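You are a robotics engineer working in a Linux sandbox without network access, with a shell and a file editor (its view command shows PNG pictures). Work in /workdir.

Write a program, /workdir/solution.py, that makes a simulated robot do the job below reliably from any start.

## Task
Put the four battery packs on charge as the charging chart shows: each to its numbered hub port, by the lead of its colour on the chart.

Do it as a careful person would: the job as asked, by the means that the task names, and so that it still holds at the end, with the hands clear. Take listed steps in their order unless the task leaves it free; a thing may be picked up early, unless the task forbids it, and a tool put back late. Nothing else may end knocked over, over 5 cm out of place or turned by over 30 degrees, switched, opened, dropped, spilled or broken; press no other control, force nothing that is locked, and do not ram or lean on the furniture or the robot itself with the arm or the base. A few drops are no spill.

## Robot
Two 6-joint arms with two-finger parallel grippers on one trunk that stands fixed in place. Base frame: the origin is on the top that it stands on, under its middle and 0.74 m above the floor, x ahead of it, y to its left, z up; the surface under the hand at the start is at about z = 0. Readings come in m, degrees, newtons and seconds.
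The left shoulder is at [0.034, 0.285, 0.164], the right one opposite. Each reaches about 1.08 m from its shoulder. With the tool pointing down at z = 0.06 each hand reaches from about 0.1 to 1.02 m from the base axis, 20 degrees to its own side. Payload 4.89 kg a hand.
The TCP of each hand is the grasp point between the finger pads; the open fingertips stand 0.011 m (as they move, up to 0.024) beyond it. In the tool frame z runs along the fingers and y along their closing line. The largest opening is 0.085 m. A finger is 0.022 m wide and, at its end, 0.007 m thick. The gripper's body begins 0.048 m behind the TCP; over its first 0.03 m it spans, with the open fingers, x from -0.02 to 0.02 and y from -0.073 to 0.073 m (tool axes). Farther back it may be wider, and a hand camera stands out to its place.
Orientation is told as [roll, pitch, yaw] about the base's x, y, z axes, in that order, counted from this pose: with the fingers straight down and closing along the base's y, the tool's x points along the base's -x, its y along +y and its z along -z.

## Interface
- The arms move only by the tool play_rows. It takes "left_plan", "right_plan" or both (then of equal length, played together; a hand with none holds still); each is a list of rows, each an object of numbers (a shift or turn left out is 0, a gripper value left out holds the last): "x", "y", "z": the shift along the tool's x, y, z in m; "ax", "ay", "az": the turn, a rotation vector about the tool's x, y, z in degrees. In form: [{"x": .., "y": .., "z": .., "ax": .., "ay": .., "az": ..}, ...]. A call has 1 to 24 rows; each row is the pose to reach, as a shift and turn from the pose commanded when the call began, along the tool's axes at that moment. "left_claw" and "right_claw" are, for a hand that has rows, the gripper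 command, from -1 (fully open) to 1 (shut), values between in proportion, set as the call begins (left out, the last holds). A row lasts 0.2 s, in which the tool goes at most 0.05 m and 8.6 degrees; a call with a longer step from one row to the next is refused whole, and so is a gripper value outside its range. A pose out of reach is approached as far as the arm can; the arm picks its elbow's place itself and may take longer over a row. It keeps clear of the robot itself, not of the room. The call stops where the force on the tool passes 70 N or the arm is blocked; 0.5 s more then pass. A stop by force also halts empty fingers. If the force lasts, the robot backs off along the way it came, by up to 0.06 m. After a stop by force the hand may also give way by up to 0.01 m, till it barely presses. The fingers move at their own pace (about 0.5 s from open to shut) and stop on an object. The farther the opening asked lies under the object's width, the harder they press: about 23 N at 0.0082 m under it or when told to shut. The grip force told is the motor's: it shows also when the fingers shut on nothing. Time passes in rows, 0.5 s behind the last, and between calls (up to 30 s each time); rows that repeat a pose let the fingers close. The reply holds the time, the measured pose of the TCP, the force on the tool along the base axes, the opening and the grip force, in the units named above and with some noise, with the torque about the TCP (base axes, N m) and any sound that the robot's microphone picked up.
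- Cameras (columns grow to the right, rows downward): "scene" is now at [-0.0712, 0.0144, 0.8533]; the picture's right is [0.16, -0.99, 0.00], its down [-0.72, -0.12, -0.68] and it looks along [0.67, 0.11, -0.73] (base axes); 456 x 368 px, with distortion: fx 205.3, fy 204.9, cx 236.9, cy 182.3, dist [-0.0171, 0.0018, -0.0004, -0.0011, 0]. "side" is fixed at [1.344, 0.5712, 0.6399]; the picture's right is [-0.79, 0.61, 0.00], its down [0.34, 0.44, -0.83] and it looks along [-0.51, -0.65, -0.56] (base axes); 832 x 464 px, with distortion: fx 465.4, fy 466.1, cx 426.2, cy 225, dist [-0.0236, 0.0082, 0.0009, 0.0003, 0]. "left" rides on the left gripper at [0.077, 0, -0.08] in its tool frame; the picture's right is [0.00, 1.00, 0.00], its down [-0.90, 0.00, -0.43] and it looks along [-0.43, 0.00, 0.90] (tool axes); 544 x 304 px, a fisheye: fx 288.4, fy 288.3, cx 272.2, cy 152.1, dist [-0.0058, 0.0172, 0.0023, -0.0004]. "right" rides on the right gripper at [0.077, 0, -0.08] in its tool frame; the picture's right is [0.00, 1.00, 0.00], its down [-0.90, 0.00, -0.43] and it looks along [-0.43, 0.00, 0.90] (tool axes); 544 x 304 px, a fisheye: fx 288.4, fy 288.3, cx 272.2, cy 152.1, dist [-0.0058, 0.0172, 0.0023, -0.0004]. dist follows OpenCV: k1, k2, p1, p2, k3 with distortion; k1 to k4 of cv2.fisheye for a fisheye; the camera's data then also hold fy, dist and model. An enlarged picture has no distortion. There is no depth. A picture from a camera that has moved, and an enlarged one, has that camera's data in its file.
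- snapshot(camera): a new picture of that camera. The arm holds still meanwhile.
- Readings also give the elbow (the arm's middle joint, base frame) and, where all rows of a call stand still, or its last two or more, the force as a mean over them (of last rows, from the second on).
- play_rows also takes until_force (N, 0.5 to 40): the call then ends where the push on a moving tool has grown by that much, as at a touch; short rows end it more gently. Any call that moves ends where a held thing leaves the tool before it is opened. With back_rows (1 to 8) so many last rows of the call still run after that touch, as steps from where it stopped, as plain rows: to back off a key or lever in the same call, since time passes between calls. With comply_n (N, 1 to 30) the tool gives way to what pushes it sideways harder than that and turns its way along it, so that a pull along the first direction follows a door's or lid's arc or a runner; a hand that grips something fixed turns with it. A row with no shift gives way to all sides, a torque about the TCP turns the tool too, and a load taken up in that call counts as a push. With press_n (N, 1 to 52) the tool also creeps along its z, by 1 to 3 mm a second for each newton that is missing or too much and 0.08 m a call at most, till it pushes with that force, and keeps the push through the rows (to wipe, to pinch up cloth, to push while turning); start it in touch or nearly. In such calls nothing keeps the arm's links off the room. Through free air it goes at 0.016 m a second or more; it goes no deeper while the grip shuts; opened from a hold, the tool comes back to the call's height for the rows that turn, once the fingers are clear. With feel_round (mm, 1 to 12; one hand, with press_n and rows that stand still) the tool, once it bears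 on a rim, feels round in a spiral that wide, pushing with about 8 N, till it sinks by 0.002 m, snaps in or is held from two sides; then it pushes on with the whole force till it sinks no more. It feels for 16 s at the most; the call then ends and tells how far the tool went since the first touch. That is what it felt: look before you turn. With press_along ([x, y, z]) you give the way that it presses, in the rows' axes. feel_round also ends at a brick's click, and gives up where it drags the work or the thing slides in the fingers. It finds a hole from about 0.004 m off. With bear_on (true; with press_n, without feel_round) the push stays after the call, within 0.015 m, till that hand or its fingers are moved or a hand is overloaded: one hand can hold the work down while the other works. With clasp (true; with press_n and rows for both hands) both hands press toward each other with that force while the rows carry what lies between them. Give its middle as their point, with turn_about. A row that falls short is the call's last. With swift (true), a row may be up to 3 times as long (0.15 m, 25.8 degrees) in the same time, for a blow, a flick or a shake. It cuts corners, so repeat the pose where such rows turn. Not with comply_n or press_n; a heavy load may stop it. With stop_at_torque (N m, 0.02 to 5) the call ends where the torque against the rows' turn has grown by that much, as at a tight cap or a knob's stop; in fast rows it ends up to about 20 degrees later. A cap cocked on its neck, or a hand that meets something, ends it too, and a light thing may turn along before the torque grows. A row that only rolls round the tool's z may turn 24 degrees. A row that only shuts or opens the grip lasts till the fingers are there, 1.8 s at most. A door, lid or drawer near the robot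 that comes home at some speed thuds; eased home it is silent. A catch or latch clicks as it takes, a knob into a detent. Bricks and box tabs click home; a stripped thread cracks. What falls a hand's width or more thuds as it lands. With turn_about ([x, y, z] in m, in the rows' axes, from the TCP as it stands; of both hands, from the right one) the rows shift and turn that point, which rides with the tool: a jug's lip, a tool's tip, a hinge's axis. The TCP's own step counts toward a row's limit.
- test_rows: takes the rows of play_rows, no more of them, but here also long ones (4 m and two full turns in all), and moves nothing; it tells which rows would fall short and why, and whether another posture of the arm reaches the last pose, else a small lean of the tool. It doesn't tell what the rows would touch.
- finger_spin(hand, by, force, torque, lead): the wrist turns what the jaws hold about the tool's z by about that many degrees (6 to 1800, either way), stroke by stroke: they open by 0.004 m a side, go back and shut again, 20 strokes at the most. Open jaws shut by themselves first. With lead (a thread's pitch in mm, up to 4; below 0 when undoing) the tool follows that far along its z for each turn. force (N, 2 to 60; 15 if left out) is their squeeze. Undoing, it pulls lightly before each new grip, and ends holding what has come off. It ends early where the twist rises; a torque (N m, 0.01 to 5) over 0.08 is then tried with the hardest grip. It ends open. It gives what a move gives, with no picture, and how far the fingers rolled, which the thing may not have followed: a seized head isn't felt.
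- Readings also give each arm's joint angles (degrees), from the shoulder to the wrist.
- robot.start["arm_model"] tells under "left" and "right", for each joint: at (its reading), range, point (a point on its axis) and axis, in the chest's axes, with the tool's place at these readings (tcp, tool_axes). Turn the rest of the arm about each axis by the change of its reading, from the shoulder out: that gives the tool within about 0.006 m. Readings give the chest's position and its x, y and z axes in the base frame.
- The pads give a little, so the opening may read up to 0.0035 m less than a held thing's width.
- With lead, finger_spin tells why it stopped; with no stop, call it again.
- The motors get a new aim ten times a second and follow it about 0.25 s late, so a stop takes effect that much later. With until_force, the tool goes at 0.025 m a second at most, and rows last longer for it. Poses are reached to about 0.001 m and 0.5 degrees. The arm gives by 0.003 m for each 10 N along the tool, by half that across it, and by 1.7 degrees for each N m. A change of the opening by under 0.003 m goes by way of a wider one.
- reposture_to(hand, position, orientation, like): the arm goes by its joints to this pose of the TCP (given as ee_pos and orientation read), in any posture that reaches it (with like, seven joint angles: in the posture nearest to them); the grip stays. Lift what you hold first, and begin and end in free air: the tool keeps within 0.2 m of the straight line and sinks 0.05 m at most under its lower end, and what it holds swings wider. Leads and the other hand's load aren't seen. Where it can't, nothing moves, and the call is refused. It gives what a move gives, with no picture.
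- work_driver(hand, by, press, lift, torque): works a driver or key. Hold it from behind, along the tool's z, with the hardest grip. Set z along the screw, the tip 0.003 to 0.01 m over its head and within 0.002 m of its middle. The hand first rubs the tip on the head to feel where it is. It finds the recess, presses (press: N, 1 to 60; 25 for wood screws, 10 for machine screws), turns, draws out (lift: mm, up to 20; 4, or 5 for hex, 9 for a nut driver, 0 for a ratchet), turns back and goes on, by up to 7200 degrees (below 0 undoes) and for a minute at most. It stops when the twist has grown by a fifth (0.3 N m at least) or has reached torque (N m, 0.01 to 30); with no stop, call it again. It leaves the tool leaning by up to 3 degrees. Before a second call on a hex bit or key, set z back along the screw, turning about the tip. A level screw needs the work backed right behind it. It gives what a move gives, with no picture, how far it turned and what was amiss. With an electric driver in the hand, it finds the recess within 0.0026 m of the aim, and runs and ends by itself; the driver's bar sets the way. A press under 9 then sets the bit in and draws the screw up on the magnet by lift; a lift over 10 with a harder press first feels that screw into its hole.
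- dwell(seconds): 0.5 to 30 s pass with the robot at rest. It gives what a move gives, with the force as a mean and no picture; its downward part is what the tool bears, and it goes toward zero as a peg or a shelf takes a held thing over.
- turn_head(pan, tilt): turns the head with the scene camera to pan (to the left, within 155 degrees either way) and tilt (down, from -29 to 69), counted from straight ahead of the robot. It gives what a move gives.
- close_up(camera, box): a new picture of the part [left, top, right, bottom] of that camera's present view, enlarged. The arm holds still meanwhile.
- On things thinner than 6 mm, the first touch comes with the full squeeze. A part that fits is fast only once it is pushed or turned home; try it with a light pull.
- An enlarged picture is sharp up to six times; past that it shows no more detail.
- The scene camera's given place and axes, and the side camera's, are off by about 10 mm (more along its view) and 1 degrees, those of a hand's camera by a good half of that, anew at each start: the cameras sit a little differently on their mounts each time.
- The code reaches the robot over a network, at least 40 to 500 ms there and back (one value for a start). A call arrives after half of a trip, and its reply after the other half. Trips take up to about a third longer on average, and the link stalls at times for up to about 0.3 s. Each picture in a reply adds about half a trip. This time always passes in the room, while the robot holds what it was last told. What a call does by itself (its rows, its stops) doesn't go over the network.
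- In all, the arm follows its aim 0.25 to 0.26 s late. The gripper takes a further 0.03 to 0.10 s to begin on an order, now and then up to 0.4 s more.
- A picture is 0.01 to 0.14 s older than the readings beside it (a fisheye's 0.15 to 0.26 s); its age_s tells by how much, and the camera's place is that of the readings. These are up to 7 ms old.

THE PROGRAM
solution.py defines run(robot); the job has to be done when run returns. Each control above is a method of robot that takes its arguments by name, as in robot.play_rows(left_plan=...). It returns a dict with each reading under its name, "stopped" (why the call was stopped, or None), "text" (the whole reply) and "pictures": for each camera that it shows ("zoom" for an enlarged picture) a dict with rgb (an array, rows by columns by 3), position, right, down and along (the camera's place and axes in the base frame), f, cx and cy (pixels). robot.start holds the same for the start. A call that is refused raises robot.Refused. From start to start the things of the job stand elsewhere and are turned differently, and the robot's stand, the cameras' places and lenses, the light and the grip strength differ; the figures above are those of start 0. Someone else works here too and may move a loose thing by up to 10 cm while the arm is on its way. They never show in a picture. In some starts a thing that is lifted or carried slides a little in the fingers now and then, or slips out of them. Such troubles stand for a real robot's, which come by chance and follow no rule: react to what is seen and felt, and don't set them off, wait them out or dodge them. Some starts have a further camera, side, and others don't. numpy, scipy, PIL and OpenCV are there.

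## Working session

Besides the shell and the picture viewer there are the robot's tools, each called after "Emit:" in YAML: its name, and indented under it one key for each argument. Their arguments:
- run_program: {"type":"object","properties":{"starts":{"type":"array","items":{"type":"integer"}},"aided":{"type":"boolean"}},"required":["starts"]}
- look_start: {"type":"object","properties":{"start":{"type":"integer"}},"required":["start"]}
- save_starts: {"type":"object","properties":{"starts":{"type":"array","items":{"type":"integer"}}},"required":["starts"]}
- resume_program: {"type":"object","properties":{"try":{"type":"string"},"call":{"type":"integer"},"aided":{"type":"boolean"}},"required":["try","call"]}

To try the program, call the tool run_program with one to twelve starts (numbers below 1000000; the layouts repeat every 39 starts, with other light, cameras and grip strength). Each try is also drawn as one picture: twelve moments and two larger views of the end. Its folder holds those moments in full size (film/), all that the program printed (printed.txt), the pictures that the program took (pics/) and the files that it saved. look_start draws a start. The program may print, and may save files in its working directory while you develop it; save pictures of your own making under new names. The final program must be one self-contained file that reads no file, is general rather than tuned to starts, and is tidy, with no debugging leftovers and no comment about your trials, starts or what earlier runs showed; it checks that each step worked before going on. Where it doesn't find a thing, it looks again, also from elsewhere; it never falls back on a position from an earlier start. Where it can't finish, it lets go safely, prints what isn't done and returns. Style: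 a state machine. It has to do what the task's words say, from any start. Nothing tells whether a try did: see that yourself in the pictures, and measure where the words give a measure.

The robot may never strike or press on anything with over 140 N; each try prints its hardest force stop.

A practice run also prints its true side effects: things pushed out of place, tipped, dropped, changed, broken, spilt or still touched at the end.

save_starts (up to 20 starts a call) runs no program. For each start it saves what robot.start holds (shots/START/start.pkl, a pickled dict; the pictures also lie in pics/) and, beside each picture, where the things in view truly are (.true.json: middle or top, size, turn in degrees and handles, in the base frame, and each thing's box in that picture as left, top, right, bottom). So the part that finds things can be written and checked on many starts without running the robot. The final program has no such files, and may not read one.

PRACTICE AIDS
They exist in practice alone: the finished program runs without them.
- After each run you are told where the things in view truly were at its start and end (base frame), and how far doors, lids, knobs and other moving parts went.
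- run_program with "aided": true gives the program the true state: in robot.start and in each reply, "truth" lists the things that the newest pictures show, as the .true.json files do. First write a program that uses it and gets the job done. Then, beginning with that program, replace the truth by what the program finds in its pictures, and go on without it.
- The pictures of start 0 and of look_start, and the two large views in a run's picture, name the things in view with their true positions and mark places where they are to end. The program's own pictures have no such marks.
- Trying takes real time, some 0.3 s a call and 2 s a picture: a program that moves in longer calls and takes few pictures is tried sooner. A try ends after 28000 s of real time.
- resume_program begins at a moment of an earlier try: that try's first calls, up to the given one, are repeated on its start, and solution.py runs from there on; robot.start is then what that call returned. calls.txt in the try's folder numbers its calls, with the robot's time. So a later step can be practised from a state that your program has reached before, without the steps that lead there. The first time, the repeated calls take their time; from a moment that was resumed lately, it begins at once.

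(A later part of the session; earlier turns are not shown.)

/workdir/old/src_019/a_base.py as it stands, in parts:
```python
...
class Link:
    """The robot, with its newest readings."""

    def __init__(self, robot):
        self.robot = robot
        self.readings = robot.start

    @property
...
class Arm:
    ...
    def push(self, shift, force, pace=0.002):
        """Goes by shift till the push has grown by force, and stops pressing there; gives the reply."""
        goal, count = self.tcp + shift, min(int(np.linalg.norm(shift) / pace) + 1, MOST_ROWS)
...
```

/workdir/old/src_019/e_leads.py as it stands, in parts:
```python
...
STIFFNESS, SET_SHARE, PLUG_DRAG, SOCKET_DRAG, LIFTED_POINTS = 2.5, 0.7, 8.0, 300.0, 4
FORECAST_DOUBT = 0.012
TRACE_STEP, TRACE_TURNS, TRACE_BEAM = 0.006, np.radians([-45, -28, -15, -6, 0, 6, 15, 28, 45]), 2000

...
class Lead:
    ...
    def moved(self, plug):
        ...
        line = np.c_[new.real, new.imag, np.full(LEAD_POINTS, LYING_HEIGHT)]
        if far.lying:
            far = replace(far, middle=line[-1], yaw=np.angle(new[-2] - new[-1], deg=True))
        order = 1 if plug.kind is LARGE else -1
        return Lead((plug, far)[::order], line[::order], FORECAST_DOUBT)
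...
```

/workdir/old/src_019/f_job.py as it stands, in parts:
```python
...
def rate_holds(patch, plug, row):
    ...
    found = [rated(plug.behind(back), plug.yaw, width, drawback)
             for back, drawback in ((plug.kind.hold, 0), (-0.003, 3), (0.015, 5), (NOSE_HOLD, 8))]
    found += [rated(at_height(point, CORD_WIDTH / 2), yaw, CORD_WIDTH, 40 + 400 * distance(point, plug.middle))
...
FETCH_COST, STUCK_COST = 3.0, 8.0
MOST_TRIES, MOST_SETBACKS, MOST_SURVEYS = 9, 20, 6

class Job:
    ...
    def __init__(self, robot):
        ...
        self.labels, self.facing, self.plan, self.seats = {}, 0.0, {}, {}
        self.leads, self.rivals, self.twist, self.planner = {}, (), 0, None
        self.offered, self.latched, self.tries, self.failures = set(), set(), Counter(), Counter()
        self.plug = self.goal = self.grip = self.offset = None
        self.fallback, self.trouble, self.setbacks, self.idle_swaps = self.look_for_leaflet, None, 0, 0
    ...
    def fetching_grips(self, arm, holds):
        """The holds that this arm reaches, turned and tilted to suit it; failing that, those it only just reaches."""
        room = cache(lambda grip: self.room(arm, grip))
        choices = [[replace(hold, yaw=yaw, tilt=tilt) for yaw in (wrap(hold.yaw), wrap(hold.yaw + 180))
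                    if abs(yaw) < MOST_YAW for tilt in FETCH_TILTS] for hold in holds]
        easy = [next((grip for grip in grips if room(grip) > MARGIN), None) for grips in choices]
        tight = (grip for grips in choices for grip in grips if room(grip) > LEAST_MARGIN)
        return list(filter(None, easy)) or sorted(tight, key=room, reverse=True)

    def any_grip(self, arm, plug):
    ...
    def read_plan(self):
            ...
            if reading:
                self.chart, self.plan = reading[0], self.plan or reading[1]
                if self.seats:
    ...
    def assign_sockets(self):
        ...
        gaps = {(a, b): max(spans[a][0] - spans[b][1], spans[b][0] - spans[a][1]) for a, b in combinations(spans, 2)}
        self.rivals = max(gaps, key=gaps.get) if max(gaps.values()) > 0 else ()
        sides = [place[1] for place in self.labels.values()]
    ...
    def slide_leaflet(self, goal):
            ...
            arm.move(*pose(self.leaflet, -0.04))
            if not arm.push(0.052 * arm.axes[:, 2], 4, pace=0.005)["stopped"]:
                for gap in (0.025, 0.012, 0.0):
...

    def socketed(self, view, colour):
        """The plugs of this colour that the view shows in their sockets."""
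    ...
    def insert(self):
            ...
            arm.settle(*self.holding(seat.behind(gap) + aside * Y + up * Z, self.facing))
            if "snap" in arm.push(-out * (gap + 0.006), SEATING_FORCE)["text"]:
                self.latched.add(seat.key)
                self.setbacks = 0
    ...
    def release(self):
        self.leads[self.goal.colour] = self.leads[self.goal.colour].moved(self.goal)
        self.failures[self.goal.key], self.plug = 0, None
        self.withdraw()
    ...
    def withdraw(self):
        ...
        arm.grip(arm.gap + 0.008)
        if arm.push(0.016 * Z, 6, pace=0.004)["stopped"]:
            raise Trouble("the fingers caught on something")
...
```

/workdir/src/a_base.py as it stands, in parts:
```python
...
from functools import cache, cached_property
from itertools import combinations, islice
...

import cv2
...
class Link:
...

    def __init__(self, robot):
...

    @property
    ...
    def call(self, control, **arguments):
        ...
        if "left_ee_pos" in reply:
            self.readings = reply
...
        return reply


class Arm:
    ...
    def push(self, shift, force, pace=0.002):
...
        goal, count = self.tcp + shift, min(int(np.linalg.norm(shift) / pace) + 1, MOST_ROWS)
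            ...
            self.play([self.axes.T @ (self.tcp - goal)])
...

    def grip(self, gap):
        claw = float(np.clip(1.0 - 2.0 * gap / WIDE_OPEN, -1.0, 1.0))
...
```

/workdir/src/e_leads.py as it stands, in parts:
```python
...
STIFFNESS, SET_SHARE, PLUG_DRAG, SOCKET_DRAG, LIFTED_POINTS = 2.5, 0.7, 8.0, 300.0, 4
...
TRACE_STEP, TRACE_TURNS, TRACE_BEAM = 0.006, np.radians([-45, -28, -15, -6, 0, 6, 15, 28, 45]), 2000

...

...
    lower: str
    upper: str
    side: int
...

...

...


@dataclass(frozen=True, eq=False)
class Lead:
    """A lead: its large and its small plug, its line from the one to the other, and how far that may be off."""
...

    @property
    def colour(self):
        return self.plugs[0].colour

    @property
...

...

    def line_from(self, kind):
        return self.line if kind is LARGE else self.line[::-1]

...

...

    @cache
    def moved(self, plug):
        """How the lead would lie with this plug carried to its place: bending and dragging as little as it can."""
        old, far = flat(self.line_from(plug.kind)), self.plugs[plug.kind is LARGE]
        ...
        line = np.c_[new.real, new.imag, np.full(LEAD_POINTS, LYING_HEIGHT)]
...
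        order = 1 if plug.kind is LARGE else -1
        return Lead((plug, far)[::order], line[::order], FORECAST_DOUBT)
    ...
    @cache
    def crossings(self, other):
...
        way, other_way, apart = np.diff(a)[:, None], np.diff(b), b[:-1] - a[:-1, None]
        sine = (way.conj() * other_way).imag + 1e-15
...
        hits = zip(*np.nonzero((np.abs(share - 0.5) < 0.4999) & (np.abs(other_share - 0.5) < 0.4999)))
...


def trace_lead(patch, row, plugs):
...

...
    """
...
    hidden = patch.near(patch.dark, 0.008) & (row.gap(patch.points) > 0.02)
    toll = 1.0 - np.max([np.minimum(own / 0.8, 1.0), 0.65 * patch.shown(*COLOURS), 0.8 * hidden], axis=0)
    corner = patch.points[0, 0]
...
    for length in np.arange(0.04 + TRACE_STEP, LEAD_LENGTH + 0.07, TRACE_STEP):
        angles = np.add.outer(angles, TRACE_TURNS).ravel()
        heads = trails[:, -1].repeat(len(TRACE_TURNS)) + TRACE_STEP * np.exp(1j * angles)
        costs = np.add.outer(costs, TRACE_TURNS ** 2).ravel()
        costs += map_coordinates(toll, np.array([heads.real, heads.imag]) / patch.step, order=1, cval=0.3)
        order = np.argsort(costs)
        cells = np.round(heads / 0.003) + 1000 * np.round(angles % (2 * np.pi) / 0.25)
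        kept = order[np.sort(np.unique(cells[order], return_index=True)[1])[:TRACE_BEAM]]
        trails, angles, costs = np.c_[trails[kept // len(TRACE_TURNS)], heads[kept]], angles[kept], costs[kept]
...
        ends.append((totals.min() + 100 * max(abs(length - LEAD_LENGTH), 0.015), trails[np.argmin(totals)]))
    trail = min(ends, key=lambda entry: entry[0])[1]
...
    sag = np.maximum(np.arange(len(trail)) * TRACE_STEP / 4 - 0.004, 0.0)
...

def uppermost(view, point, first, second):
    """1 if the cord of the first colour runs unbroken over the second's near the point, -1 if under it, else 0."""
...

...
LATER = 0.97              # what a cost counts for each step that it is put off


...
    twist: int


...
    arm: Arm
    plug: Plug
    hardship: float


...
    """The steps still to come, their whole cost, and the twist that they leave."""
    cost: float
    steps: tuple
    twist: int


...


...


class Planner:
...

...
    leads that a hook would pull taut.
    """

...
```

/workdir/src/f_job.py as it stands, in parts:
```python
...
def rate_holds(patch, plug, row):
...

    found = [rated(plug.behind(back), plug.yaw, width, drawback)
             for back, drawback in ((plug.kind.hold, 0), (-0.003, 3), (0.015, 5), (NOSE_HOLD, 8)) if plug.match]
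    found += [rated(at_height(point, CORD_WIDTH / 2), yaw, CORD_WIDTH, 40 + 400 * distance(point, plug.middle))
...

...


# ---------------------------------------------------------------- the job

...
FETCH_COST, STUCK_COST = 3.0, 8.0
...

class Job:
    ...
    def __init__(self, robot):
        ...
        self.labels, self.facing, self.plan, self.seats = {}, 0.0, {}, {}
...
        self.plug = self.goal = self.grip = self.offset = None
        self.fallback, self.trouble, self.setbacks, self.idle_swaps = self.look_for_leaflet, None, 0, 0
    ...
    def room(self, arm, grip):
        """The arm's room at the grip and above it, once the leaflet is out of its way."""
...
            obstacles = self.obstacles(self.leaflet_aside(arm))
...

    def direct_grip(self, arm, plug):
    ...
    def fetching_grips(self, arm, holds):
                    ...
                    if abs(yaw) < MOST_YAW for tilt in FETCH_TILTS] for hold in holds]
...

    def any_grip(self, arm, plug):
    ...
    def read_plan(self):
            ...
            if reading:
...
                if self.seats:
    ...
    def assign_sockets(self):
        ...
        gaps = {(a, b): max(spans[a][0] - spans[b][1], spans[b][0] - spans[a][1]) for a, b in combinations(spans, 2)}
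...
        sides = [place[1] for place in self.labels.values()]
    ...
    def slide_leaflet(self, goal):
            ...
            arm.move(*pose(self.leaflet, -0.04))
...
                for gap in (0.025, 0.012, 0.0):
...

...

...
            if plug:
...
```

```bash
cd /workdir; export OMP_NUM_THREADS=1 OPENBLAS_NUM_THREADS=1; diff -rq src old/src_019; python - <<'E'
def sub(f, a, b):
    s = open(f).read(); assert s.count(a) == 1, (f, a, s.count(a)); open(f, 'w').write(s.replace(a, b))
def between(f, a, b, new):
    s = open(f).read(); i = s.index(a); j = s.index(b, i) if b else len(s); open(f, 'w').write(s[:i] + new + s[j:])

f = 'src/a_base.py'
sub(f, 'from itertools import combinations, islice\n', 'from itertools import combinations, islice\nfrom typing import NamedTuple\n')
sub(f, '''    """The robot, with its newest readings."""

    def __init__(self, robot):
        self.robot = robot
        self.readings = robot.start
''', '''    """The robot, with its newest readings and the number of snaps that it has heard."""

    def __init__(self, robot):
        self.robot, self.readings, self.snaps = robot, robot.start, 0
''')
sub(f, '''            self.readings = reply
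''', '''            self.readings = reply
        self.snaps += "heard: snap" in reply["text"]
''')
sub(f, '''and stops pressing there; gives the reply."""''', '''and stops pressing there; tells whether it has."""''')
sub(f, '''        return reply

    def grip''', '''        return bool(reply["stopped"])

    def grip''')

f = 'src/e_leads.py'
sub(f, '''FORECAST_DOUBT = 0.012
''', '''FORECAST_DOUBT, WIDEST_SPAN = 0.012, 0.33
''')
sub(f, '''@dataclass(frozen=True, eq=False)
class Lead:''', '''class Crossing(NamedTuple):
    """Where one lead passes under another: from which side, and how far along each of them."""
    lower: str
    upper: str
    side: int
    along_lower: float
    along_upper: float

    def flipped(self):
        return Crossing(self.upper, self.lower, -self.side, self.along_upper, self.along_lower)

    def slip(self, other):
        """How far it has to slide along the upper lead to become the other crossing."""
        return abs(self.along_upper - other.along_upper) if self[:3] == other[:3] else np.inf


@dataclass(frozen=True, eq=False)
class Lead:''')
sub(f, '''    def line_from(self, kind):
''', '''    @property
    def loose(self):
        return any(plug.lying for plug in self.plugs)

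    def place(self, along):
        return np.array([np.interp(along, np.linspace(0, LEAD_LENGTH, LEAD_POINTS), values) for values in self.line.T])

    def line_from(self, kind):
''')
sub(f, '''    @cache
    def moved(self, plug):''', '''    def spans(self, plug):
        """Whether the lead lets this plug go to its place without pulling at a socket."""
        far = self.plugs[plug.kind is LARGE]
        return far.lying or distance(plug.behind(0.04), far.behind(0.04)) < WIDEST_SPAN

    @cache
    def moved(self, plug):''')
sub(f, '''        if far.lying:
            far = replace(far, middle=line[-1], yaw=np.angle(new[-2] - new[-1], deg=True))
''', '''        if far.lying and abs(new[-1] - old[-1]) > 0.005:
            far = replace(far, middle=at_height(np.round(line[-1], 2), LYING_HEIGHT),
                          yaw=round(np.angle(new[-2] - new[-1], deg=True), -1))
''')
between(f, '    @cache\n    def crossings(self, other):', 'def uppermost(', '''    @cache
    def crossings(self, other):
        """The crossings with the other lead, each told as if this were the lower one."""
        a, b, step = flat(self.line), flat(other.line), LEAD_LENGTH / (LEAD_POINTS - 1)
        way, other_way, apart = np.diff(a)[:, None], np.diff(b), b[:-1] - a[:-1, None]
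        sine = (way.conj() * other_way).imag + 1e-15
        share, other_share = ((apart.conj() * along).imag / sine for along in (other_way, way))
        hits = zip(*np.nonzero((np.abs(share - 0.5) < 0.4999) & (np.abs(other_share - 0.5) < 0.4999)))
        return tuple(Crossing(self.colour, other.colour, int(np.sign(sine[i, j])),
                              step * (i + share[i, j]), step * (j + other_share[i, j])) for i, j in hits)


def trace_lead(patch, row, plugs):
    """The lead of these plugs: the smooth line of its length that keeps best to its colour.

    Given one plug only, the other is taken to lie hidden where that line ends.
    """
    first, last = plugs[0], plugs[-1]
    own = cv2.GaussianBlur(np.clip(patch.maps[first.colour], 0, 1).astype(np.float32), (0, 0), 1.0)
    hidden = patch.near(patch.dark, 0.008) & (row.gap(patch.points) > 0.02)
    toll = 1.0 - np.max([np.minimum(own / 0.8, 1.0), 0.65 * patch.shown(*COLOURS), 0.8 * hidden], axis=0)
    corner = patch.points[0, 0]
    begin, end = (flat(patch.view.slide_to_height(plug.behind(0.02), patch.height) - corner) for plug in (first, last))
    trails, angles, costs, ends = np.array([[begin]]), np.radians([first.yaw]), np.zeros(1), []
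    for length in np.arange(0.04 + TRACE_STEP, LEAD_LENGTH + 0.07, TRACE_STEP):
        angles = np.add.outer(angles, TRACE_TURNS).ravel()
        heads = trails[:, -1].repeat(len(TRACE_TURNS)) + TRACE_STEP * np.exp(1j * angles)
        costs = np.add.outer(costs, TRACE_TURNS ** 2).ravel()
        costs += map_coordinates(toll, np.array([heads.real, heads.imag]) / patch.step, order=1, cval=0.3)
        order = np.argsort(costs)
        cells = np.round(heads / 0.003) + 1000 * np.round(angles % (2 * np.pi) / 0.25)
        kept = order[np.sort(np.unique(cells[order], return_index=True)[1])[:TRACE_BEAM]]
        trails, angles, costs = np.c_[trails[kept // len(TRACE_TURNS)], heads[kept]], angles[kept], costs[kept]
        misses = 300 * np.abs(trails[:, -1] - end) + 2 * np.cos(angles - np.radians(last.yaw))
        totals = costs + misses * (last is not first)
        ends.append((totals.min() + 100 * max(abs(length - LEAD_LENGTH), 0.015), trails[np.argmin(totals)]))
    trail = min(ends, key=lambda entry: entry[0])[1]
    cord = corner + np.outer(trail.real, X) + np.outer(trail.imag, Y)
    if last is first:
        last = Plug(first.colour, KINDS[first.kind is LARGE], cord[-1], np.angle(trail[-4] - trail[-1], deg=True))
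    sag = np.maximum(np.arange(len(trail)) * TRACE_STEP / 4 - 0.004, 0.0)
    heights = np.maximum(np.maximum(first.middle[2] - sag, last.middle[2] - sag[::-1]), patch.height)
    line = resample(np.vstack([first.middle, patch.view.slide_to_height(cord, heights), last.middle]), LEAD_POINTS)
    line[:, 2], order = LYING_HEIGHT, 1 if first.kind is LARGE else -1
    return Lead((first, last)[::order], line[::order])


def apart_from(point, plugs, view):
    """Whether the view shows this point of the table clear of these plugs."""
    return all(distance(point, view.slide_to_height(plug.middle, LYING_HEIGHT)) > 0.012 for plug in plugs)


def find_plugs(patch, row, colour, socketed, latched):
    """The plugs of this colour: those seen in their sockets, and the loose ones found clear of the seats taken."""
    kinds, fits, loose = [kind for kind in KINDS if kind not in [plug.kind for plug in socketed]], [], []
    for spot in patch.lumps(colour)[:10] if kinds else []:
        if row.gap(patch.view.slide_to_height(spot, PACK_TOP)) > 0 < row.gap(spot) and spot[0] < row.face + 0.29:
            fits.append(fit_plug(patch.view, colour, spot, 0.0005))
    for fit in sorted(fits, key=lambda fit: -fit.match):
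        if fit.match > 0.65 and apart_from(fit.middle, socketed + latched + loose, patch.view):
            loose.append(fit)
    if len(loose) >= len(kinds):
        loose = sorted(loose[:len(kinds)], key=lambda fit: -fit.largeness)
        loose = [replace(fit, kind=kind) for fit, kind in zip(loose, kinds)]
    return socketed + loose


''')
between(f, 'SWAP_COST, SHIFT_COST', None, '''SWAP_COST, SHIFT_COST, CROWDING_COST, HOOK_COST = 0.6, 1.3, 3.0, 10.0
LOOP_COST, NUDGE_COST, DRAG_COST, TUG_COST = 2.0, 0.4, 5.0, 1.0
MOST_SLIP = 0.12          # how far a cord slides under another without taking it along
LATER = 0.97              # what a cost counts for each step that it is put off


class Lay(NamedTuple):
    """How the leads lie: the crossings of each two of them, and the rivals' twist."""
    leads: tuple
    crossings: tuple
    twist: int


class Step(NamedTuple):
    arm: Arm
    plug: Plug
    hardship: float


class Course(NamedTuple):
    """The steps still to come, their whole cost, and the twist that they leave."""
    cost: float
    steps: tuple
    twist: int


def twist_of(crossings):
    return sum(crossing.side for crossing in crossings)


def crowding(lay, plug):
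    return CROWDING_COST * sum(lead.crowds(plug) for lead in lay.leads)


class Planner:
    """Orders the moves so that no plug gets buried, no lead is dragged along, and two rival leads don't end hooked.

    A lead that is carried passes over the others, but stays under those that lay on it. The rivals are the two
    leads that a hook would pull taut.
    """

    def __init__(self, seats, rivals, effort):
        self.seats, self.rivals = seats, rivals
        self.effort, self.meeting, self.best = cache(effort), cache(self.meeting), cache(self.best)

    def meeting(self, old, new, other, crossings):
        """For a lead carried from old to new: its crossings with the other, the twist added, and the harm done."""
        over, under, drag = list(new.crossings(other)), [], 0.0
        for before in (crossing for crossing in crossings if crossing.lower == old.colour):
            after = min(over, key=before.slip, default=None)
            slip = min(before.slip(after) / MOST_SLIP, 1.0) if after else 1.0
            if slip < 1.0:
                over.remove(after)
                under.append(after)
            drag += slip ** 2 + min(2 * distance(old.place(before.along_lower), new.place(before.along_lower)), 0.2)
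        twist = twist_of(other.crossings(new)) - twist_of(other.crossings(old))
        harm = drag * (DRAG_COST if other.loose else TUG_COST) + NUDGE_COST * sum(map(new.crowds, other.plugs))
        return (frozenset(under + [crossing.flipped() for crossing in over]),
                twist if {old.colour, other.colour} == self.rivals else 0, harm)

    def outcome(self, lay, plug):
        """The lay once this plug has been carried to its place, and the harm done."""
        old = next(lead for lead in lay.leads if lead.colour == plug.colour)
        new = old.moved(plug)
        pairs, twist, harm = list(lay.crossings), lay.twist, LOOP_COST * bool(new.crossings(new))
        for i, pair in enumerate(combinations(lay.leads, 2)):
            if old in pair:
                pairs[i], added, more = self.meeting(old, new, pair[pair[0] is old], pairs[i])
                twist, harm = twist + added, harm + more
        return Lay(tuple(new if lead is old else lead for lead in lay.leads), tuple(pairs), twist), harm

    def courses(self, lay, arm):
        """The best course for each first step."""
        for plug in (plug for lead in lay.leads for plug in lead.plugs if not plug.home):
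            after, harm = self.outcome(lay, self.seats[plug.key])
            harm += crowding(lay, plug)
            for hand, effort in self.effort(plug).items():
                rest, step = self.best(after, hand), Step(hand, plug, effort + harm)
                cost = step.hardship + SWAP_COST * (hand is not arm) + LATER * rest.cost
                yield Course(cost, (step, *rest.steps), rest.twist)

    def best(self, lay, arm):
        return min(self.courses(lay, arm), key=lambda course: course.cost,
                   default=Course(HOOK_COST * (abs(lay.twist) // 2), (), lay.twist))

    def best_shift(self, lay, arm, plug, places, limit):
        """The least cost under the limit if the plug is first laid at one of the places, and the plug so laid."""
        shifts, tried, best = [], Counter(), None
        for laid in places:
            after, harm = self.outcome(lay, laid)
            harm += crowding(lay, plug) + crowding(after, laid)
            shifts.append((SHIFT_COST + 2.0 * distance(plug.middle, laid.middle) + harm, after, laid))
        for cost, after, laid in sorted(shifts, key=lambda shift: shift[0]):
            pattern = after.twist, *map(len, after.crossings)
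            tried[pattern] += 1
            if tried[pattern] <= 6 and cost < limit and cost + LATER * self.best(after, arm).cost < limit:
                limit, best = cost + LATER * self.best(after, arm).cost, laid
        return limit, best
''')

f = 'src/f_job.py'
sub(f, '''    found = [rated(plug.behind(back), plug.yaw, width, drawback)
''', '''    found = [rated(plug.behind(back), plug.yaw, width, drawback)
''')
sub(f, '''(0.015, 5), (NOSE_HOLD, 8))]''', '''(0.015, 5), (NOSE_HOLD, 8)) if plug.match]''')
between(f, 'def sits_well(', '# ---------------------------------------------------------------- the job', '''def sits_well(plug, seat):
    """A plug that has come unlatched stands out a little or hangs askew."""
    return (plug.middle - seat.middle) @ heading(seat.yaw) < 0.001 and abs(wrap(plug.yaw - seat.yaw)) < 2.5


''')
sub(f, 'MOST_TRIES, MOST_SETBACKS, MOST_SURVEYS = 9, 20, 6', 'MOST_TRIES, MOST_RESEATS, MOST_SETBACKS, MOST_SURVEYS = 9, 2, 20, 6')
sub(f, '''        self.leads, self.rivals, self.twist, self.planner = {}, (), 0, None
        self.offered, self.latched, self.tries, self.failures = set(), set(), Counter(), Counter()
''', '''        self.leads, self.rivals, self.lay, self.planner, self.rooms = {}, set(), Lay((), (), 0), None, {}
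        self.offered, self.latched, self.checked = set(), set(), set()
        self.tries, self.failures, self.reseats = Counter(), Counter(), Counter()
''')
sub(f, '''        obstacles = self.obstacles(self.leaflet_aside(arm))
        return min(arm.clearance(grip.tcp + up * Z, grip.axes, obstacles) for up in (APPROACH, 0.0))
''', '''        key = arm, *np.round(grip.tcp, 3), round(grip.yaw), grip.tilt
        if key not in self.rooms:
            obstacles = self.obstacles(self.leaflet_aside(arm))
            self.rooms[key] = min(arm.clearance(grip.tcp + up * Z, grip.axes, obstacles) for up in (APPROACH, 0.0))
        return self.rooms[key]
''')
sub(f, '''        room = cache(lambda grip: self.room(arm, grip))
''', '')
sub(f, '''        easy = [next((grip for grip in grips if room(grip) > MARGIN), None) for grips in choices]
        tight = (grip for grips in choices for grip in grips if room(grip) > LEAST_MARGIN)
        return list(filter(None, easy)) or sorted(tight, key=room, reverse=True)
''', '''        easy = [next((grip for grip in grips if self.room(arm, grip) > MARGIN), None) for grips in choices]
        tight = (grip for grips in choices for grip in grips if self.room(arm, grip) > LEAST_MARGIN)
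        return list(filter(None, easy)) or sorted(tight, key=lambda grip: -self.room(arm, grip))
''')
sub(f, '''self.chart, self.plan = reading[0], self.plan or reading[1]''', '''self.chart, self.plan, self.rooms = reading[0], self.plan or reading[1], {}''')
sub(f, '''self.rivals = max(gaps, key=gaps.get) if max(gaps.values()) > 0 else ()''', '''self.rivals = set(max(gaps, key=gaps.get)) if max(gaps.values()) > 0 else set()''')
sub(f, '''            if not arm.push(0.052 * arm.axes[:, 2], 4, pace=0.005)["stopped"]:''', '''            if not arm.push(0.052 * arm.axes[:, 2], 4, pace=0.005):''')
sub(f, '''if arm.push(0.016 * Z, 6, pace=0.004)["stopped"]:''', '''if arm.push(0.016 * Z, 6, pace=0.004):''')
between(f, '    def socketed(self, view, colour):', '    # ------------------------------------------------------------ moving a plug', '''    def latched_seats(self, colour):
        return [self.seats[colour, kind] for kind in KINDS if (colour, kind) in self.latched]

    def plugs_in(self, patch, colour):
        """The plugs of this colour that the patch shows, in their sockets or loose."""
        socketed = []
        for seat in (self.seats[colour, kind] for kind in KINDS if (colour, kind) in self.offered):
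            plug = find_in_socket(patch.view, seat, 0.0005)
            if plug:
                socketed.append(seat if seat.key in self.latched else plug)
        return find_plugs(patch, self.row, colour, socketed, self.latched_seats(colour))

    def overview(self):
        """Looks over the table: what is home, and how the leads lie. One beyond the view is taken as last seen."""
        self.fallback = self.overview
        arm, face, unseen, sightings = self.arm, self.row.face, set(self.plan), {}
        wanted = set(self.leads if self.leads and not self.idle_swaps else self.plan)
        arm.grip(WIDE_OPEN)
        poses = [((face + 0.08, self.hub[1] + aside * arm.side, z), yaw * arm.side, tilt)
                 for aside, z, yaw, tilt in ((0.12, 0.26, 0, 5), (0.04, 0.27, -17, 8), (0.26, 0.22, 0, 5),
                                             (0.08, 0.2, 0, 5))]
        first = self.setbacks % len(poses)
        for number, view in enumerate(self.views(poses[first:] + poses[:first], arm.halves)):
            patch = Patch(view, np.array([face + 0.155, self.hub[1], LYING_HEIGHT]), 0.45, 1.1, 0.001)
            for colour in sorted(unseen):
                lead = self.leads.get(colour)
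                if not lead or lead.shows_in(view):
                    plugs = self.plugs_in(patch, colour)
                    if len(plugs) == len(KINDS):
                        unseen.remove(colour)
                    if plugs and (colour not in sightings or colour not in unseen):
                        sightings[colour] = patch, plugs
                elif colour not in sightings and (number or not lead.doubt):
                    unseen.remove(colour)
            if not unseen & wanted:
                break
        for colour, (patch, plugs) in sightings.items():
            self.leads[colour] = trace_lead(patch, self.row, plugs)
            self.latched -= {plug.key for plug in self.leads[colour].plugs if plug.lying and plug.match}
        return self.check_crossings

    def as_it_lies(self, crossing):
        """The crossing told from the lead that is seen to be the lower, or else was so before; None if unknown."""
        point = self.leads[crossing.lower].place(crossing.along_lower)
        poses = (((self.row.face + 0.08, point[1] + aside * self.arm.side, 0.2), 0, 10)
                 for aside in (0.0, 0.05, 0.14, 0.2))
        for view in islice(self.views(poses, lambda: [self.arm.box(point, 0.08)]), 2):
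            top = uppermost(view, point, crossing.upper, crossing.lower)
            if top:
                return crossing if top > 0 else crossing.flipped()
        slips = {way: min((way.slip(before) for pair in self.lay.crossings for before in pair), default=np.inf)
                 for way in (crossing, crossing.flipped())}
        return min(slips, key=slips.get) if min(slips.values()) < MOST_SLIP else None

    def check_crossings(self):
        """Sees which lead is on top wherever two cross that are not both home."""
        leads, pairs, twist = tuple(self.leads.values()), [], 0
        for a, b in combinations(leads, 2):
            pairs.append(frozenset(filter(None, map(self.as_it_lies, a.crossings(b) if a.loose or b.loose else ()))))
            twist += twist_of(pairs[-1]) if {a.colour, b.colour} == self.rivals else 0
        self.lay = Lay(leads, tuple(pairs), twist)
        return self.choose

    def best_shift(self, plug, grip, limit=np.inf):
        """Where best to lay a plug so held, its tip toward the sockets: the cost of the job then, and the plug laid."""
        turning = np.clip(grip.yaw + self.facing - plug.yaw, -100, 100) - grip.yaw
        hold = turn("z", turning) @ (grip.point - plug.middle)
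        y = plug.middle[1] + np.clip(self.seats[plug.key].middle[1] - plug.middle[1], -0.03, 0.03)
        area = grid(np.array([self.row.face + 0.095, round(y, 2), LYING_HEIGHT]), 0.12, 0.27, 0.03)
        grip = replace(grip, yaw=grip.yaw + turning, tilt=grip.carried_tilt)
        places = [replace(plug, middle=place, yaw=wrap(plug.yaw + turning)) for place in area.reshape(-1, 3)
                  if self.room(self.arm, replace(grip, point=place + hold)) > MARGIN]
        return self.planner.best_shift(self.lay, self.arm, plug, filter(self.leads[plug.colour].spans, places), limit)

    def weigh_shifts(self, course):
        """Takes up a shift instead of the course's first step, if one of them makes the rest easier by enough."""
        cost, hard = course.cost, {step.plug.key for step in course.steps if step.hardship > SHIFT_COST}
        if hard or abs(course.twist) > 1:
            hard |= {(colour, kind) for pair in self.lay.crossings for crossing in pair
                     for colour in (crossing.lower, crossing.upper) for kind in KINDS}
        for plug in (plug for lead in self.lay.leads for plug in lead.plugs if plug.key in hard):
            grip, weariness = self.any_grip(self.arm, plug), 0.5 * self.tries[plug.key]
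            shifted, laid = self.best_shift(plug, grip, cost - weariness) if grip else (cost, None)
            if laid:
                cost, self.plug, self.goal = shifted + weariness, plug, laid

    def choose(self):
        """Picks the plug to put in, to lay elsewhere or to check next, or leaves the turn to the other arm."""
        self.planner, self.plug = Planner(self.seats, self.rivals, self.effort), None
        courses = [course for course in self.planner.courses(self.lay, self.arm) if course.steps[0].arm]
        if self.idle_swaps:
            courses = [course for course in courses if course.steps[0].arm is self.arm] or courses
        if courses:
            course = min(courses, key=lambda course: course.cost)
            if course.steps[0].arm is self.arm:
                self.plug, self.goal = course.steps[0].plug, self.seats[course.steps[0].plug.key]
            self.weigh_shifts(course)
        if self.plug:
            self.idle_swaps = 0
            self.tries[self.plug.key] += 1
            return self.inspect if self.plug.lying else self.inspect_socket
        for key, seat in self.seats.items():
            if not courses and key in self.latched - self.checked and self.direct_grip(self.arm, seat):
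                self.plug = self.goal = seat
                return self.inspect_socket
        self.idle_swaps += 1
        if self.idle_swaps > 3 or not courses and (len(self.checked) == len(self.seats) or self.idle_swaps > 1):
            return self.tidy_up
        self.fallback = self.make_room
        self.swap_arms()
        return self.make_room

    def close_views(self, plug):
        poses = (((max(plug.middle[0] - back, self.row.face + 0.085), plug.middle[1], z), 0, tilt)
                 for back, z, tilt in ((0.01, HOVER_HEIGHT, 0), (0.03, HOVER_HEIGHT, 10), (0.06, 0.1, 20),
                                       (0.09, 0.1, 25)))
        return islice(self.views(poses, lambda: [self.arm.box(plug.behind(0.02), 0.17)]), 2)

    def find_closely(self, seen):
        """The plug as a close view shows it, and that view's patch. One that stays hidden stands for its cord's end."""
        patch = None
        for view in self.close_views(seen):
            patch = Patch(view, seen.behind(0.02), 0.17, 0.17, 0.0005)
            spots = [spot for spot in patch.lumps(seen.colour) if distance(spot, seen.middle) < 0.025]
            fits = [fit_plug(view, seen.colour, spot, 0.00025) for spot in spots or [seen.middle]]
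            for plug in sorted(fits, key=lambda fit: -fit.match):
                if plug.match > 0.6 and apart_from(plug.middle, self.latched_seats(seen.colour), view):
                    if plug.kind is not seen.kind and (plug.match < 0.85 or plug.key in self.latched):
                        plug = fit_plug(view, seen.colour, plug.middle, 0.00025, (seen.kind,))
                    return plug, patch
        if patch is None or seen.match and not self.failures[seen.key]:
            raise Trouble(f"the {seen} is not where it was seen")
        line = self.leads[seen.colour].line_from(seen.kind)
        return replace(seen, middle=line[1], yaw=np.angle(flat(line[3] - line[2]), deg=True), match=0.0), patch

    def inspect(self):
        """Looks closely at the chosen plug, and picks a grip with room for the fingers."""
        plug, patch = self.find_closely(self.plug)
        self.plug, choices, failures = plug, rate_holds(patch, plug, self.row), self.failures[plug.key]
        plain = self.goal.home and plug.match > 0.75 and failures < 2 and choices and choices[0][0] == CLEAR
        direct = plain and self.direct_grip(self.arm, plug)
        if direct:
            self.grip, self.goal = replace(direct, draw=choices[0][1].draw), self.seats[plug.key]
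            return self.grasp
        grips = self.fetching_grips(self.arm, [hold for _, hold in choices])
        if not grips:
            raise Trouble(f"the fingers find no room at the {plug}")
        self.grip = grips[failures % len(grips)]
        self.goal = self.best_shift(plug, self.grip)[1]
        if self.goal is None:
            raise Trouble(f"there is no place to lay the {plug}")
        return self.grasp

    def inspect_socket(self):
        """Looks closely at a plug in its socket; one that may not be latched is to be pulled and put in anew."""
        seat = self.goal
        plug = next(filter(None, (find_in_socket(view, seat, 0.00025) for view in self.close_views(seat))), None)
        if plug is None:
            self.latched.discard(seat.key)
            raise Trouble(f"the {seat} is not in its socket")
        if seat.key in self.latched and (sits_well(plug, seat) or self.reseats[seat.key] >= MOST_RESEATS):
            self.checked.add(seat.key)
            return self.choose
        self.reseats[seat.key] += 1
        self.plug, self.grip, self.idle_swaps = plug, self.direct_grip(self.arm, plug), 0
        if self.grip is None:
            raise Trouble(f"the {seat} is out of reach")
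        return self.grasp

''')
sub(f, '''        arm.grip(grip.width + 2 * FINGER_PLAY)
''', '''        self.checked.clear()
        arm.grip(grip.width + 2 * FINGER_PLAY)
''')
sub(f, '''            if "snap" in arm.push(-out * (gap + 0.006), SEATING_FORCE)["text"]:
''', '''            snaps = self.link.snaps
            arm.push(-out * (gap + 0.008), SEATING_FORCE)
            if self.link.snaps > snaps:
''')
sub(f, '''        self.leads[self.goal.colour] = self.leads[self.goal.colour].moved(self.goal)
''', '''        self.lay = self.planner.outcome(self.lay, self.goal)[0]
        self.leads = {lead.colour: lead for lead in self.lay.leads}
''')
E
grep -h "heard" runs/01*/log.txt | sed 's/.*\[/[/' | sort | uniq -c; sh dev/build.sh; awk 'length > 120 {print FILENAME": "FNR}' src/*.py; python -c "import main"
```

```text
      7 ['heard: pop']
    274 ['heard: snap']
      1 ['heard: thud']
```

```bash
cd /workdir && ls && ls dev tmp | head -100 && wc -l src/*.py dev/hook.py && cat dev/build.sh && cat src/a_base.py
```

```text
dev
main.py
old
pics
runs
shots
solution.py
src
start0
tmp
dev:
brief.py
build.sh
cal.py
collect.py
data.py
e1.py
film.py
held.py
hook.py
kin.py
lean.py
lib0.py
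mont.py
probe.py
reach.py
truths.py
views.py
zoom.py

tmp:
G.pkl
M.pkl
a.png
b.png
c.png
cords.py
d_try.py
glyphs.txt
k1.pkl
k2.pkl
m.py
m.txt
m2.py
m_left.npy
m_right.npy
moves.pkl
p0.txt
p1.txt
prof.py
reach.pkl
reach.py
side0.png
sides0.png
sides12.png
sides24.png
sides36.png
sim.py
t.py
t2.py
t3.py
t9.py
t_kind.py
t_lean.py
t_plan.py
t_probe.py
t_probe2.py
t_reach.py
t_survey.py
t_trace.py
trymain.py
tune.py
  287 src/a_base.py
   49 src/b_glyphs.py
  132 src/c_labels.py
  251 src/d_things.py
  285 src/e_leads.py
  622 src/f_job.py
   80 dev/hook.py
 1706 total
cat src/*.py > main.py
cat main.py dev/hook.py > solution.py
"""Puts the battery packs on charge as the charging chart shows.

Lengths are in metres and angles in degrees, in the robot's base frame. The table is z = 0.
"""
from collections import Counter
from dataclasses import dataclass, replace
from functools import cache, cached_property
from itertools import combinations, islice
from typing import NamedTuple

import cv2
import numpy as np
from scipy.ndimage import map_coordinates
from scipy.optimize import least_squares, minimize
from scipy.spatial.transform import Rotation

X, Y, Z = np.eye(3)
FINGERS_DOWN = np.diag([-1.0, 1.0, -1.0])


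class Trouble(Exception):
    """A step did not work out."""


class Contact(Trouble):
    """An arm touched something."""


# ---------------------------------------------------------------- geometry

def turn(axes, angles):
    return Rotation.from_euler(axes, angles, degrees=True).as_matrix()


def turn_between(before, after):
    """The rotation vector from one set of axes to another, in the first."""
    return Rotation.from_matrix(before.T @ after).as_rotvec(degrees=True)


def heading(yaw):
    return np.array([np.cos(np.radians(yaw)), np.sin(np.radians(yaw)), 0.0])


def tool_axes(yaw=0.0, tilt=0.0):
    """Fingers down and closing across the heading, their tips leaning along it by tilt."""
    return turn("z", yaw) @ turn("y", -tilt) @ FINGERS_DOWN


def tool_yaw(axes):
    return np.degrees(np.arctan2(-axes[0, 1], axes[1, 1]))


def axes_between(begin, end, share):
    """The tool's axes on the way from begin to end. The wrist turns by way of yaw 0, clear of its stops."""
    swing = tool_yaw(end) - tool_yaw(begin)
    lean = turn_between(turn("z", swing) @ begin, end)
    return turn("z", swing * share) @ begin @ Rotation.from_rotvec(lean * share, degrees=True).as_matrix()


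def wrap(angle):
    return (angle + 180.0) % 360.0 - 180.0


def at_height(point, z):
    return np.array([point[0], point[1], z])


def unit(vector):
    return vector / np.linalg.norm(vector)


def distance(a, b):
    return np.linalg.norm(a - b, axis=-1)


def segment_distance(points, a, b):
    share = np.clip((points - a) @ (b - a) / max((b - a) @ (b - a), 1e-12), 0.0, 1.0)
    return distance(points, a + share[..., None] * (b - a))


def grid(centre, rows, columns, step, down=X, right=Y):
    """The points of a flat patch, rows by columns in size, as the pixels of a picture."""
    a, b = ((np.arange(n) - (n - 1) / 2) * step for n in (round(rows / step), round(columns / step)))
    return centre + a[:, None, None] * down + b[None, :, None] * right


# ---------------------------------------------------------------- cameras

CAMERA_PLACE = np.array([0.077, 0.0, -0.08])
CAMERA_AXES = turn("y", -25.5) @ np.array([Y, -X, Z]).T


@dataclass
class View:
    """The pictures of a hand camera from one pose of the tool, with the correction of the camera's mount."""
    pictures: list
    tcp: np.ndarray
    axes: np.ndarray
    mount: np.ndarray

    def camera(self):
        axes = self.axes @ CAMERA_AXES
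        place = self.tcp + self.axes @ CAMERA_PLACE + axes @ self.mount[:3]
        return place, axes @ Rotation.from_rotvec(self.mount[3:]).as_matrix()

    def project(self, points, lens):
        place, axes = self.camera()
        x, y, z = np.moveaxis((points - place) @ axes, -1, 0)
        if lens.get("model") == "fisheye":
            radius = np.maximum(np.hypot(x, y), 1e-9)
            angle = np.arctan2(radius, z)
            scale = angle * np.polyval([*lens["dist"][::-1], 1.0], angle ** 2) / radius
        else:
            scale = 1.0 / np.maximum(z, 1e-3)
        return np.stack([x * scale * lens["f"] + lens["cx"],
                         y * scale * lens.get("fy", lens["f"]) + lens["cy"]], axis=-1).astype(np.float32)

    def sample(self, points):
        """The colours seen at a grid of points; black outside the pictures."""
        return np.max([cv2.remap(picture["rgb"].astype(np.float32), self.project(points, picture), None,
                                 cv2.INTER_LINEAR) for picture in self.pictures], axis=0)

    def shows(self, points):
        return bool(self.sample(points.reshape(1, -1, 3)).max(axis=-1).all())

    def slide_to_height(self, points, z):
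        """The points at height z that lie on the same lines of sight."""
        place = self.camera()[0]
        return place + (points - place) * ((z - place[2]) / (points[..., 2] - place[2]))[..., None]


# ---------------------------------------------------------------- arms

ROW_SHIFT, ROW_TURN, MOST_ROWS = 0.04, 8.0, 20
WIDE_OPEN = 0.085
JOINTS = [0, 1, 3, 4, 5, 6]
SHOULDER_RADIUS, UPPER_ARM_RADIUS, ELBOW_RADIUS, FOREARM_RADIUS = 0.082, 0.058, 0.087, 0.042
ELBOW_SETBACK, ELBOW_OVERHANG, CAMERA_RADIUS = 0.025, 0.03, 0.016


class Link:
    """The robot, with its newest readings and the number of snaps that it has heard."""

    def __init__(self, robot):
        self.robot, self.readings, self.snaps = robot, robot.start, 0

    @property
    def leaning(self):
        return "leant" in self.readings["text"]

    def call(self, control, **arguments):
        try:
            reply = getattr(self.robot, control)(**arguments)
        except self.robot.Refused as refusal:
            raise Trouble(f"{control} was refused: {refusal}") from refusal
        if "left_ee_pos" in reply:
            self.readings = reply
        self.snaps += "heard: snap" in reply["text"]
        return reply


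class Arm:
    def __init__(self, link, name):
        self.link, self.name = link, name
        self.side = 1 if name == "left" else -1
        self.mount = np.zeros(6)
        start = link.robot.start
        model, chest = start["arm_model"][name], np.array(start["chest position"])
        self.lens = start["pictures"][name]
        self.rest = np.radians(model["at"])[JOINTS]
        self.limits = np.radians(model["range"])[JOINTS]
        self.pivots = np.array(model["point"])[JOINTS] + chest
        self.hinges = np.array(model["axis"])[JOINTS]
        self.hinges /= np.linalg.norm(self.hinges, axis=1, keepdims=True)
        self.rest_tcp, self.rest_axes = model["tcp"] + chest, np.array(model["tool_axes"]).T

    def reading(self, what):
        return np.array(self.link.readings[f"{self.name}_{what}"])

    @property
    def tcp(self):
        return self.reading("ee_pos")

    @property
    def axes(self):
        return turn("xyz", self.reading("orientation")) @ FINGERS_DOWN

    @property
    def gap(self):
        return float(self.reading("finger_gap"))

    def forward(self, angles):
        """The tool's place and axes, and each joint's pivot and hinge, at these joint angles."""
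        rotation, shift, pivots, hinges = np.eye(3), np.zeros(3), [], []
        steps = Rotation.from_rotvec(self.hinges * (angles - self.rest)[:, None]).as_matrix()
        for pivot, hinge, step in zip(self.pivots, self.hinges, steps):
            pivots.append(rotation @ pivot + shift)
            hinges.append(rotation @ hinge)
            shift = shift + rotation @ (pivot - step @ pivot)
            rotation = rotation @ step
        return rotation @ self.rest_tcp + shift, rotation @ self.rest_axes, np.array(pivots), np.array(hinges)

    def clearance(self, tcp, axes, obstacles):
        """The room between the arm's links and the obstacle points; far below zero if out of reach."""
        angles = self.rest.copy()
        angles[-1] += self.side * np.radians(tool_yaw(axes) - tool_yaw(self.rest_axes))
        for _ in range(25):
            place, rotation, pivots, hinges = self.forward(angles)
            error = np.r_[tcp - place, 0.3 * Rotation.from_matrix(axes @ rotation.T).as_rotvec()]
            if np.linalg.norm(error) < 3e-4:
                break
            jacobian = np.vstack([np.cross(hinges, place - pivots).T, 0.3 * hinges.T])
            step = jacobian.T @ np.linalg.solve(jacobian @ jacobian.T + 1e-4 * np.eye(6), error)
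            angles = np.clip(angles + step * min(1.0, 0.3 / np.abs(step).max()), *self.limits.T)
        else:
            return -1.0
        shoulder, elbow, wrist = pivots[1:4]
        upper_end = elbow + hinges[1] * ((shoulder - elbow) @ hinges[1])
        back, camera = ELBOW_SETBACK * unit(shoulder - upper_end), tcp + axes @ CAMERA_PLACE
        links = [(shoulder, shoulder, SHOULDER_RADIUS), (shoulder, upper_end, UPPER_ARM_RADIUS),
                 (upper_end + back + ELBOW_OVERHANG * unit(upper_end - elbow), elbow + back, ELBOW_RADIUS),
                 (elbow, wrist, FOREARM_RADIUS), (camera, camera, CAMERA_RADIUS)]
        return min(segment_distance(obstacles, a, b).min() - radius for a, b, radius in links)

    def play(self, rows, **options):
        plan = [dict(zip(("x", "y", "z", "ax", "ay", "az"), map(float, row))) for row in rows]
        return self.link.call("play_rows", **{f"{self.name}_plan": plan}, **options)

    def rows_to(self, tcp, axes, pace):
        """The rows of the straight way to a pose, by pace a row."""
        begin, shift = self.axes, self.axes.T @ (tcp - self.tcp)
        swing = 20 * np.linalg.norm(turn_between(begin, axes_between(begin, axes, 0.05)))
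        count = int(max(np.linalg.norm(shift) / pace, swing / ROW_TURN)) + 1
        return [np.r_[shift * share, turn_between(begin, axes_between(begin, axes, share))]
                for share in np.arange(1, count + 1) / count]

    def move(self, tcp, axes=None, pace=ROW_SHIFT):
        """Goes straight to a pose, and back again if the arm meets something on the way."""
        axes, arrived = self.axes if axes is None else axes, False
        while not arrived:
            begin, free, rows = (self.tcp, self.axes), not self.link.leaning, self.rows_to(tcp, axes, pace)
            stopped, arrived = self.play(rows[:MOST_ROWS])["stopped"], len(rows) <= MOST_ROWS
            if free and self.link.leaning:
                self.play(self.rows_to(*begin, ROW_SHIFT)[:MOST_ROWS])
                raise Contact(f"the {self.name} arm met something")
            if stopped:
                raise Trouble(stopped)
        if distance(self.tcp, tcp) > 0.008 or np.linalg.norm(turn_between(self.axes, axes)) > 4:
            raise Trouble(f"the {self.name} hand fell short of its aim")

    def settle(self, tcp, axes, within=0.0006):
        """Goes to a pose and corrects it while it is measurably off."""
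        for _ in range(4):
            self.move(tcp, axes, pace=0.02)
            if distance(self.tcp, tcp) < within:
                return

    def push(self, shift, force, pace=0.002):
        """Goes by shift till the push has grown by force, and stops pressing there; tells whether it has."""
        goal, count = self.tcp + shift, min(int(np.linalg.norm(shift) / pace) + 1, MOST_ROWS)
        reply = self.play([self.axes.T @ shift * (i + 1) / count for i in range(count)], until_force=force)
        if not reply["stopped"] and distance(self.tcp, goal) > 0.002:
            self.play([self.axes.T @ (self.tcp - goal)])
        return bool(reply["stopped"])

    def grip(self, gap):
        claw = float(np.clip(1.0 - 2.0 * gap / WIDE_OPEN, -1.0, 1.0))
        self.play([np.zeros(3)], **{f"{self.name}_claw": claw})

    def halves(self):
        """The boxes of the left and the right part of the camera's picture."""
        height, width = self.lens["rgb"].shape[:2]
        return [[0, 0, height, height], [width - height, 0, width, height]]

    def box(self, point, span):
        """The box of the camera's picture that shows span around the point."""
        view, size = View([], self.tcp, self.axes, self.mount), np.array(self.lens["rgb"].shape[1::-1])
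        side = min(round(span * self.lens["f"] / distance(point, view.camera()[0])), size.min())
        corner = np.clip(np.round(view.project(point, self.lens) - side / 2), 0, size - side)
        return [int(value) for value in (*corner, *(corner + side))]

    def look(self, *boxes):
        """The view of the hand's camera once it is at rest: whole, or enlarged in these boxes."""
        self.link.call("dwell", seconds=0.5)
        pictures = [self.link.call("close_up", camera=self.name, box=box)["pictures"]["zoom"] for box in boxes]
        pictures = pictures or [self.link.call("snapshot", camera=self.name)["pictures"][self.name]]
        return View(pictures, self.tcp, self.axes, self.mount)
```

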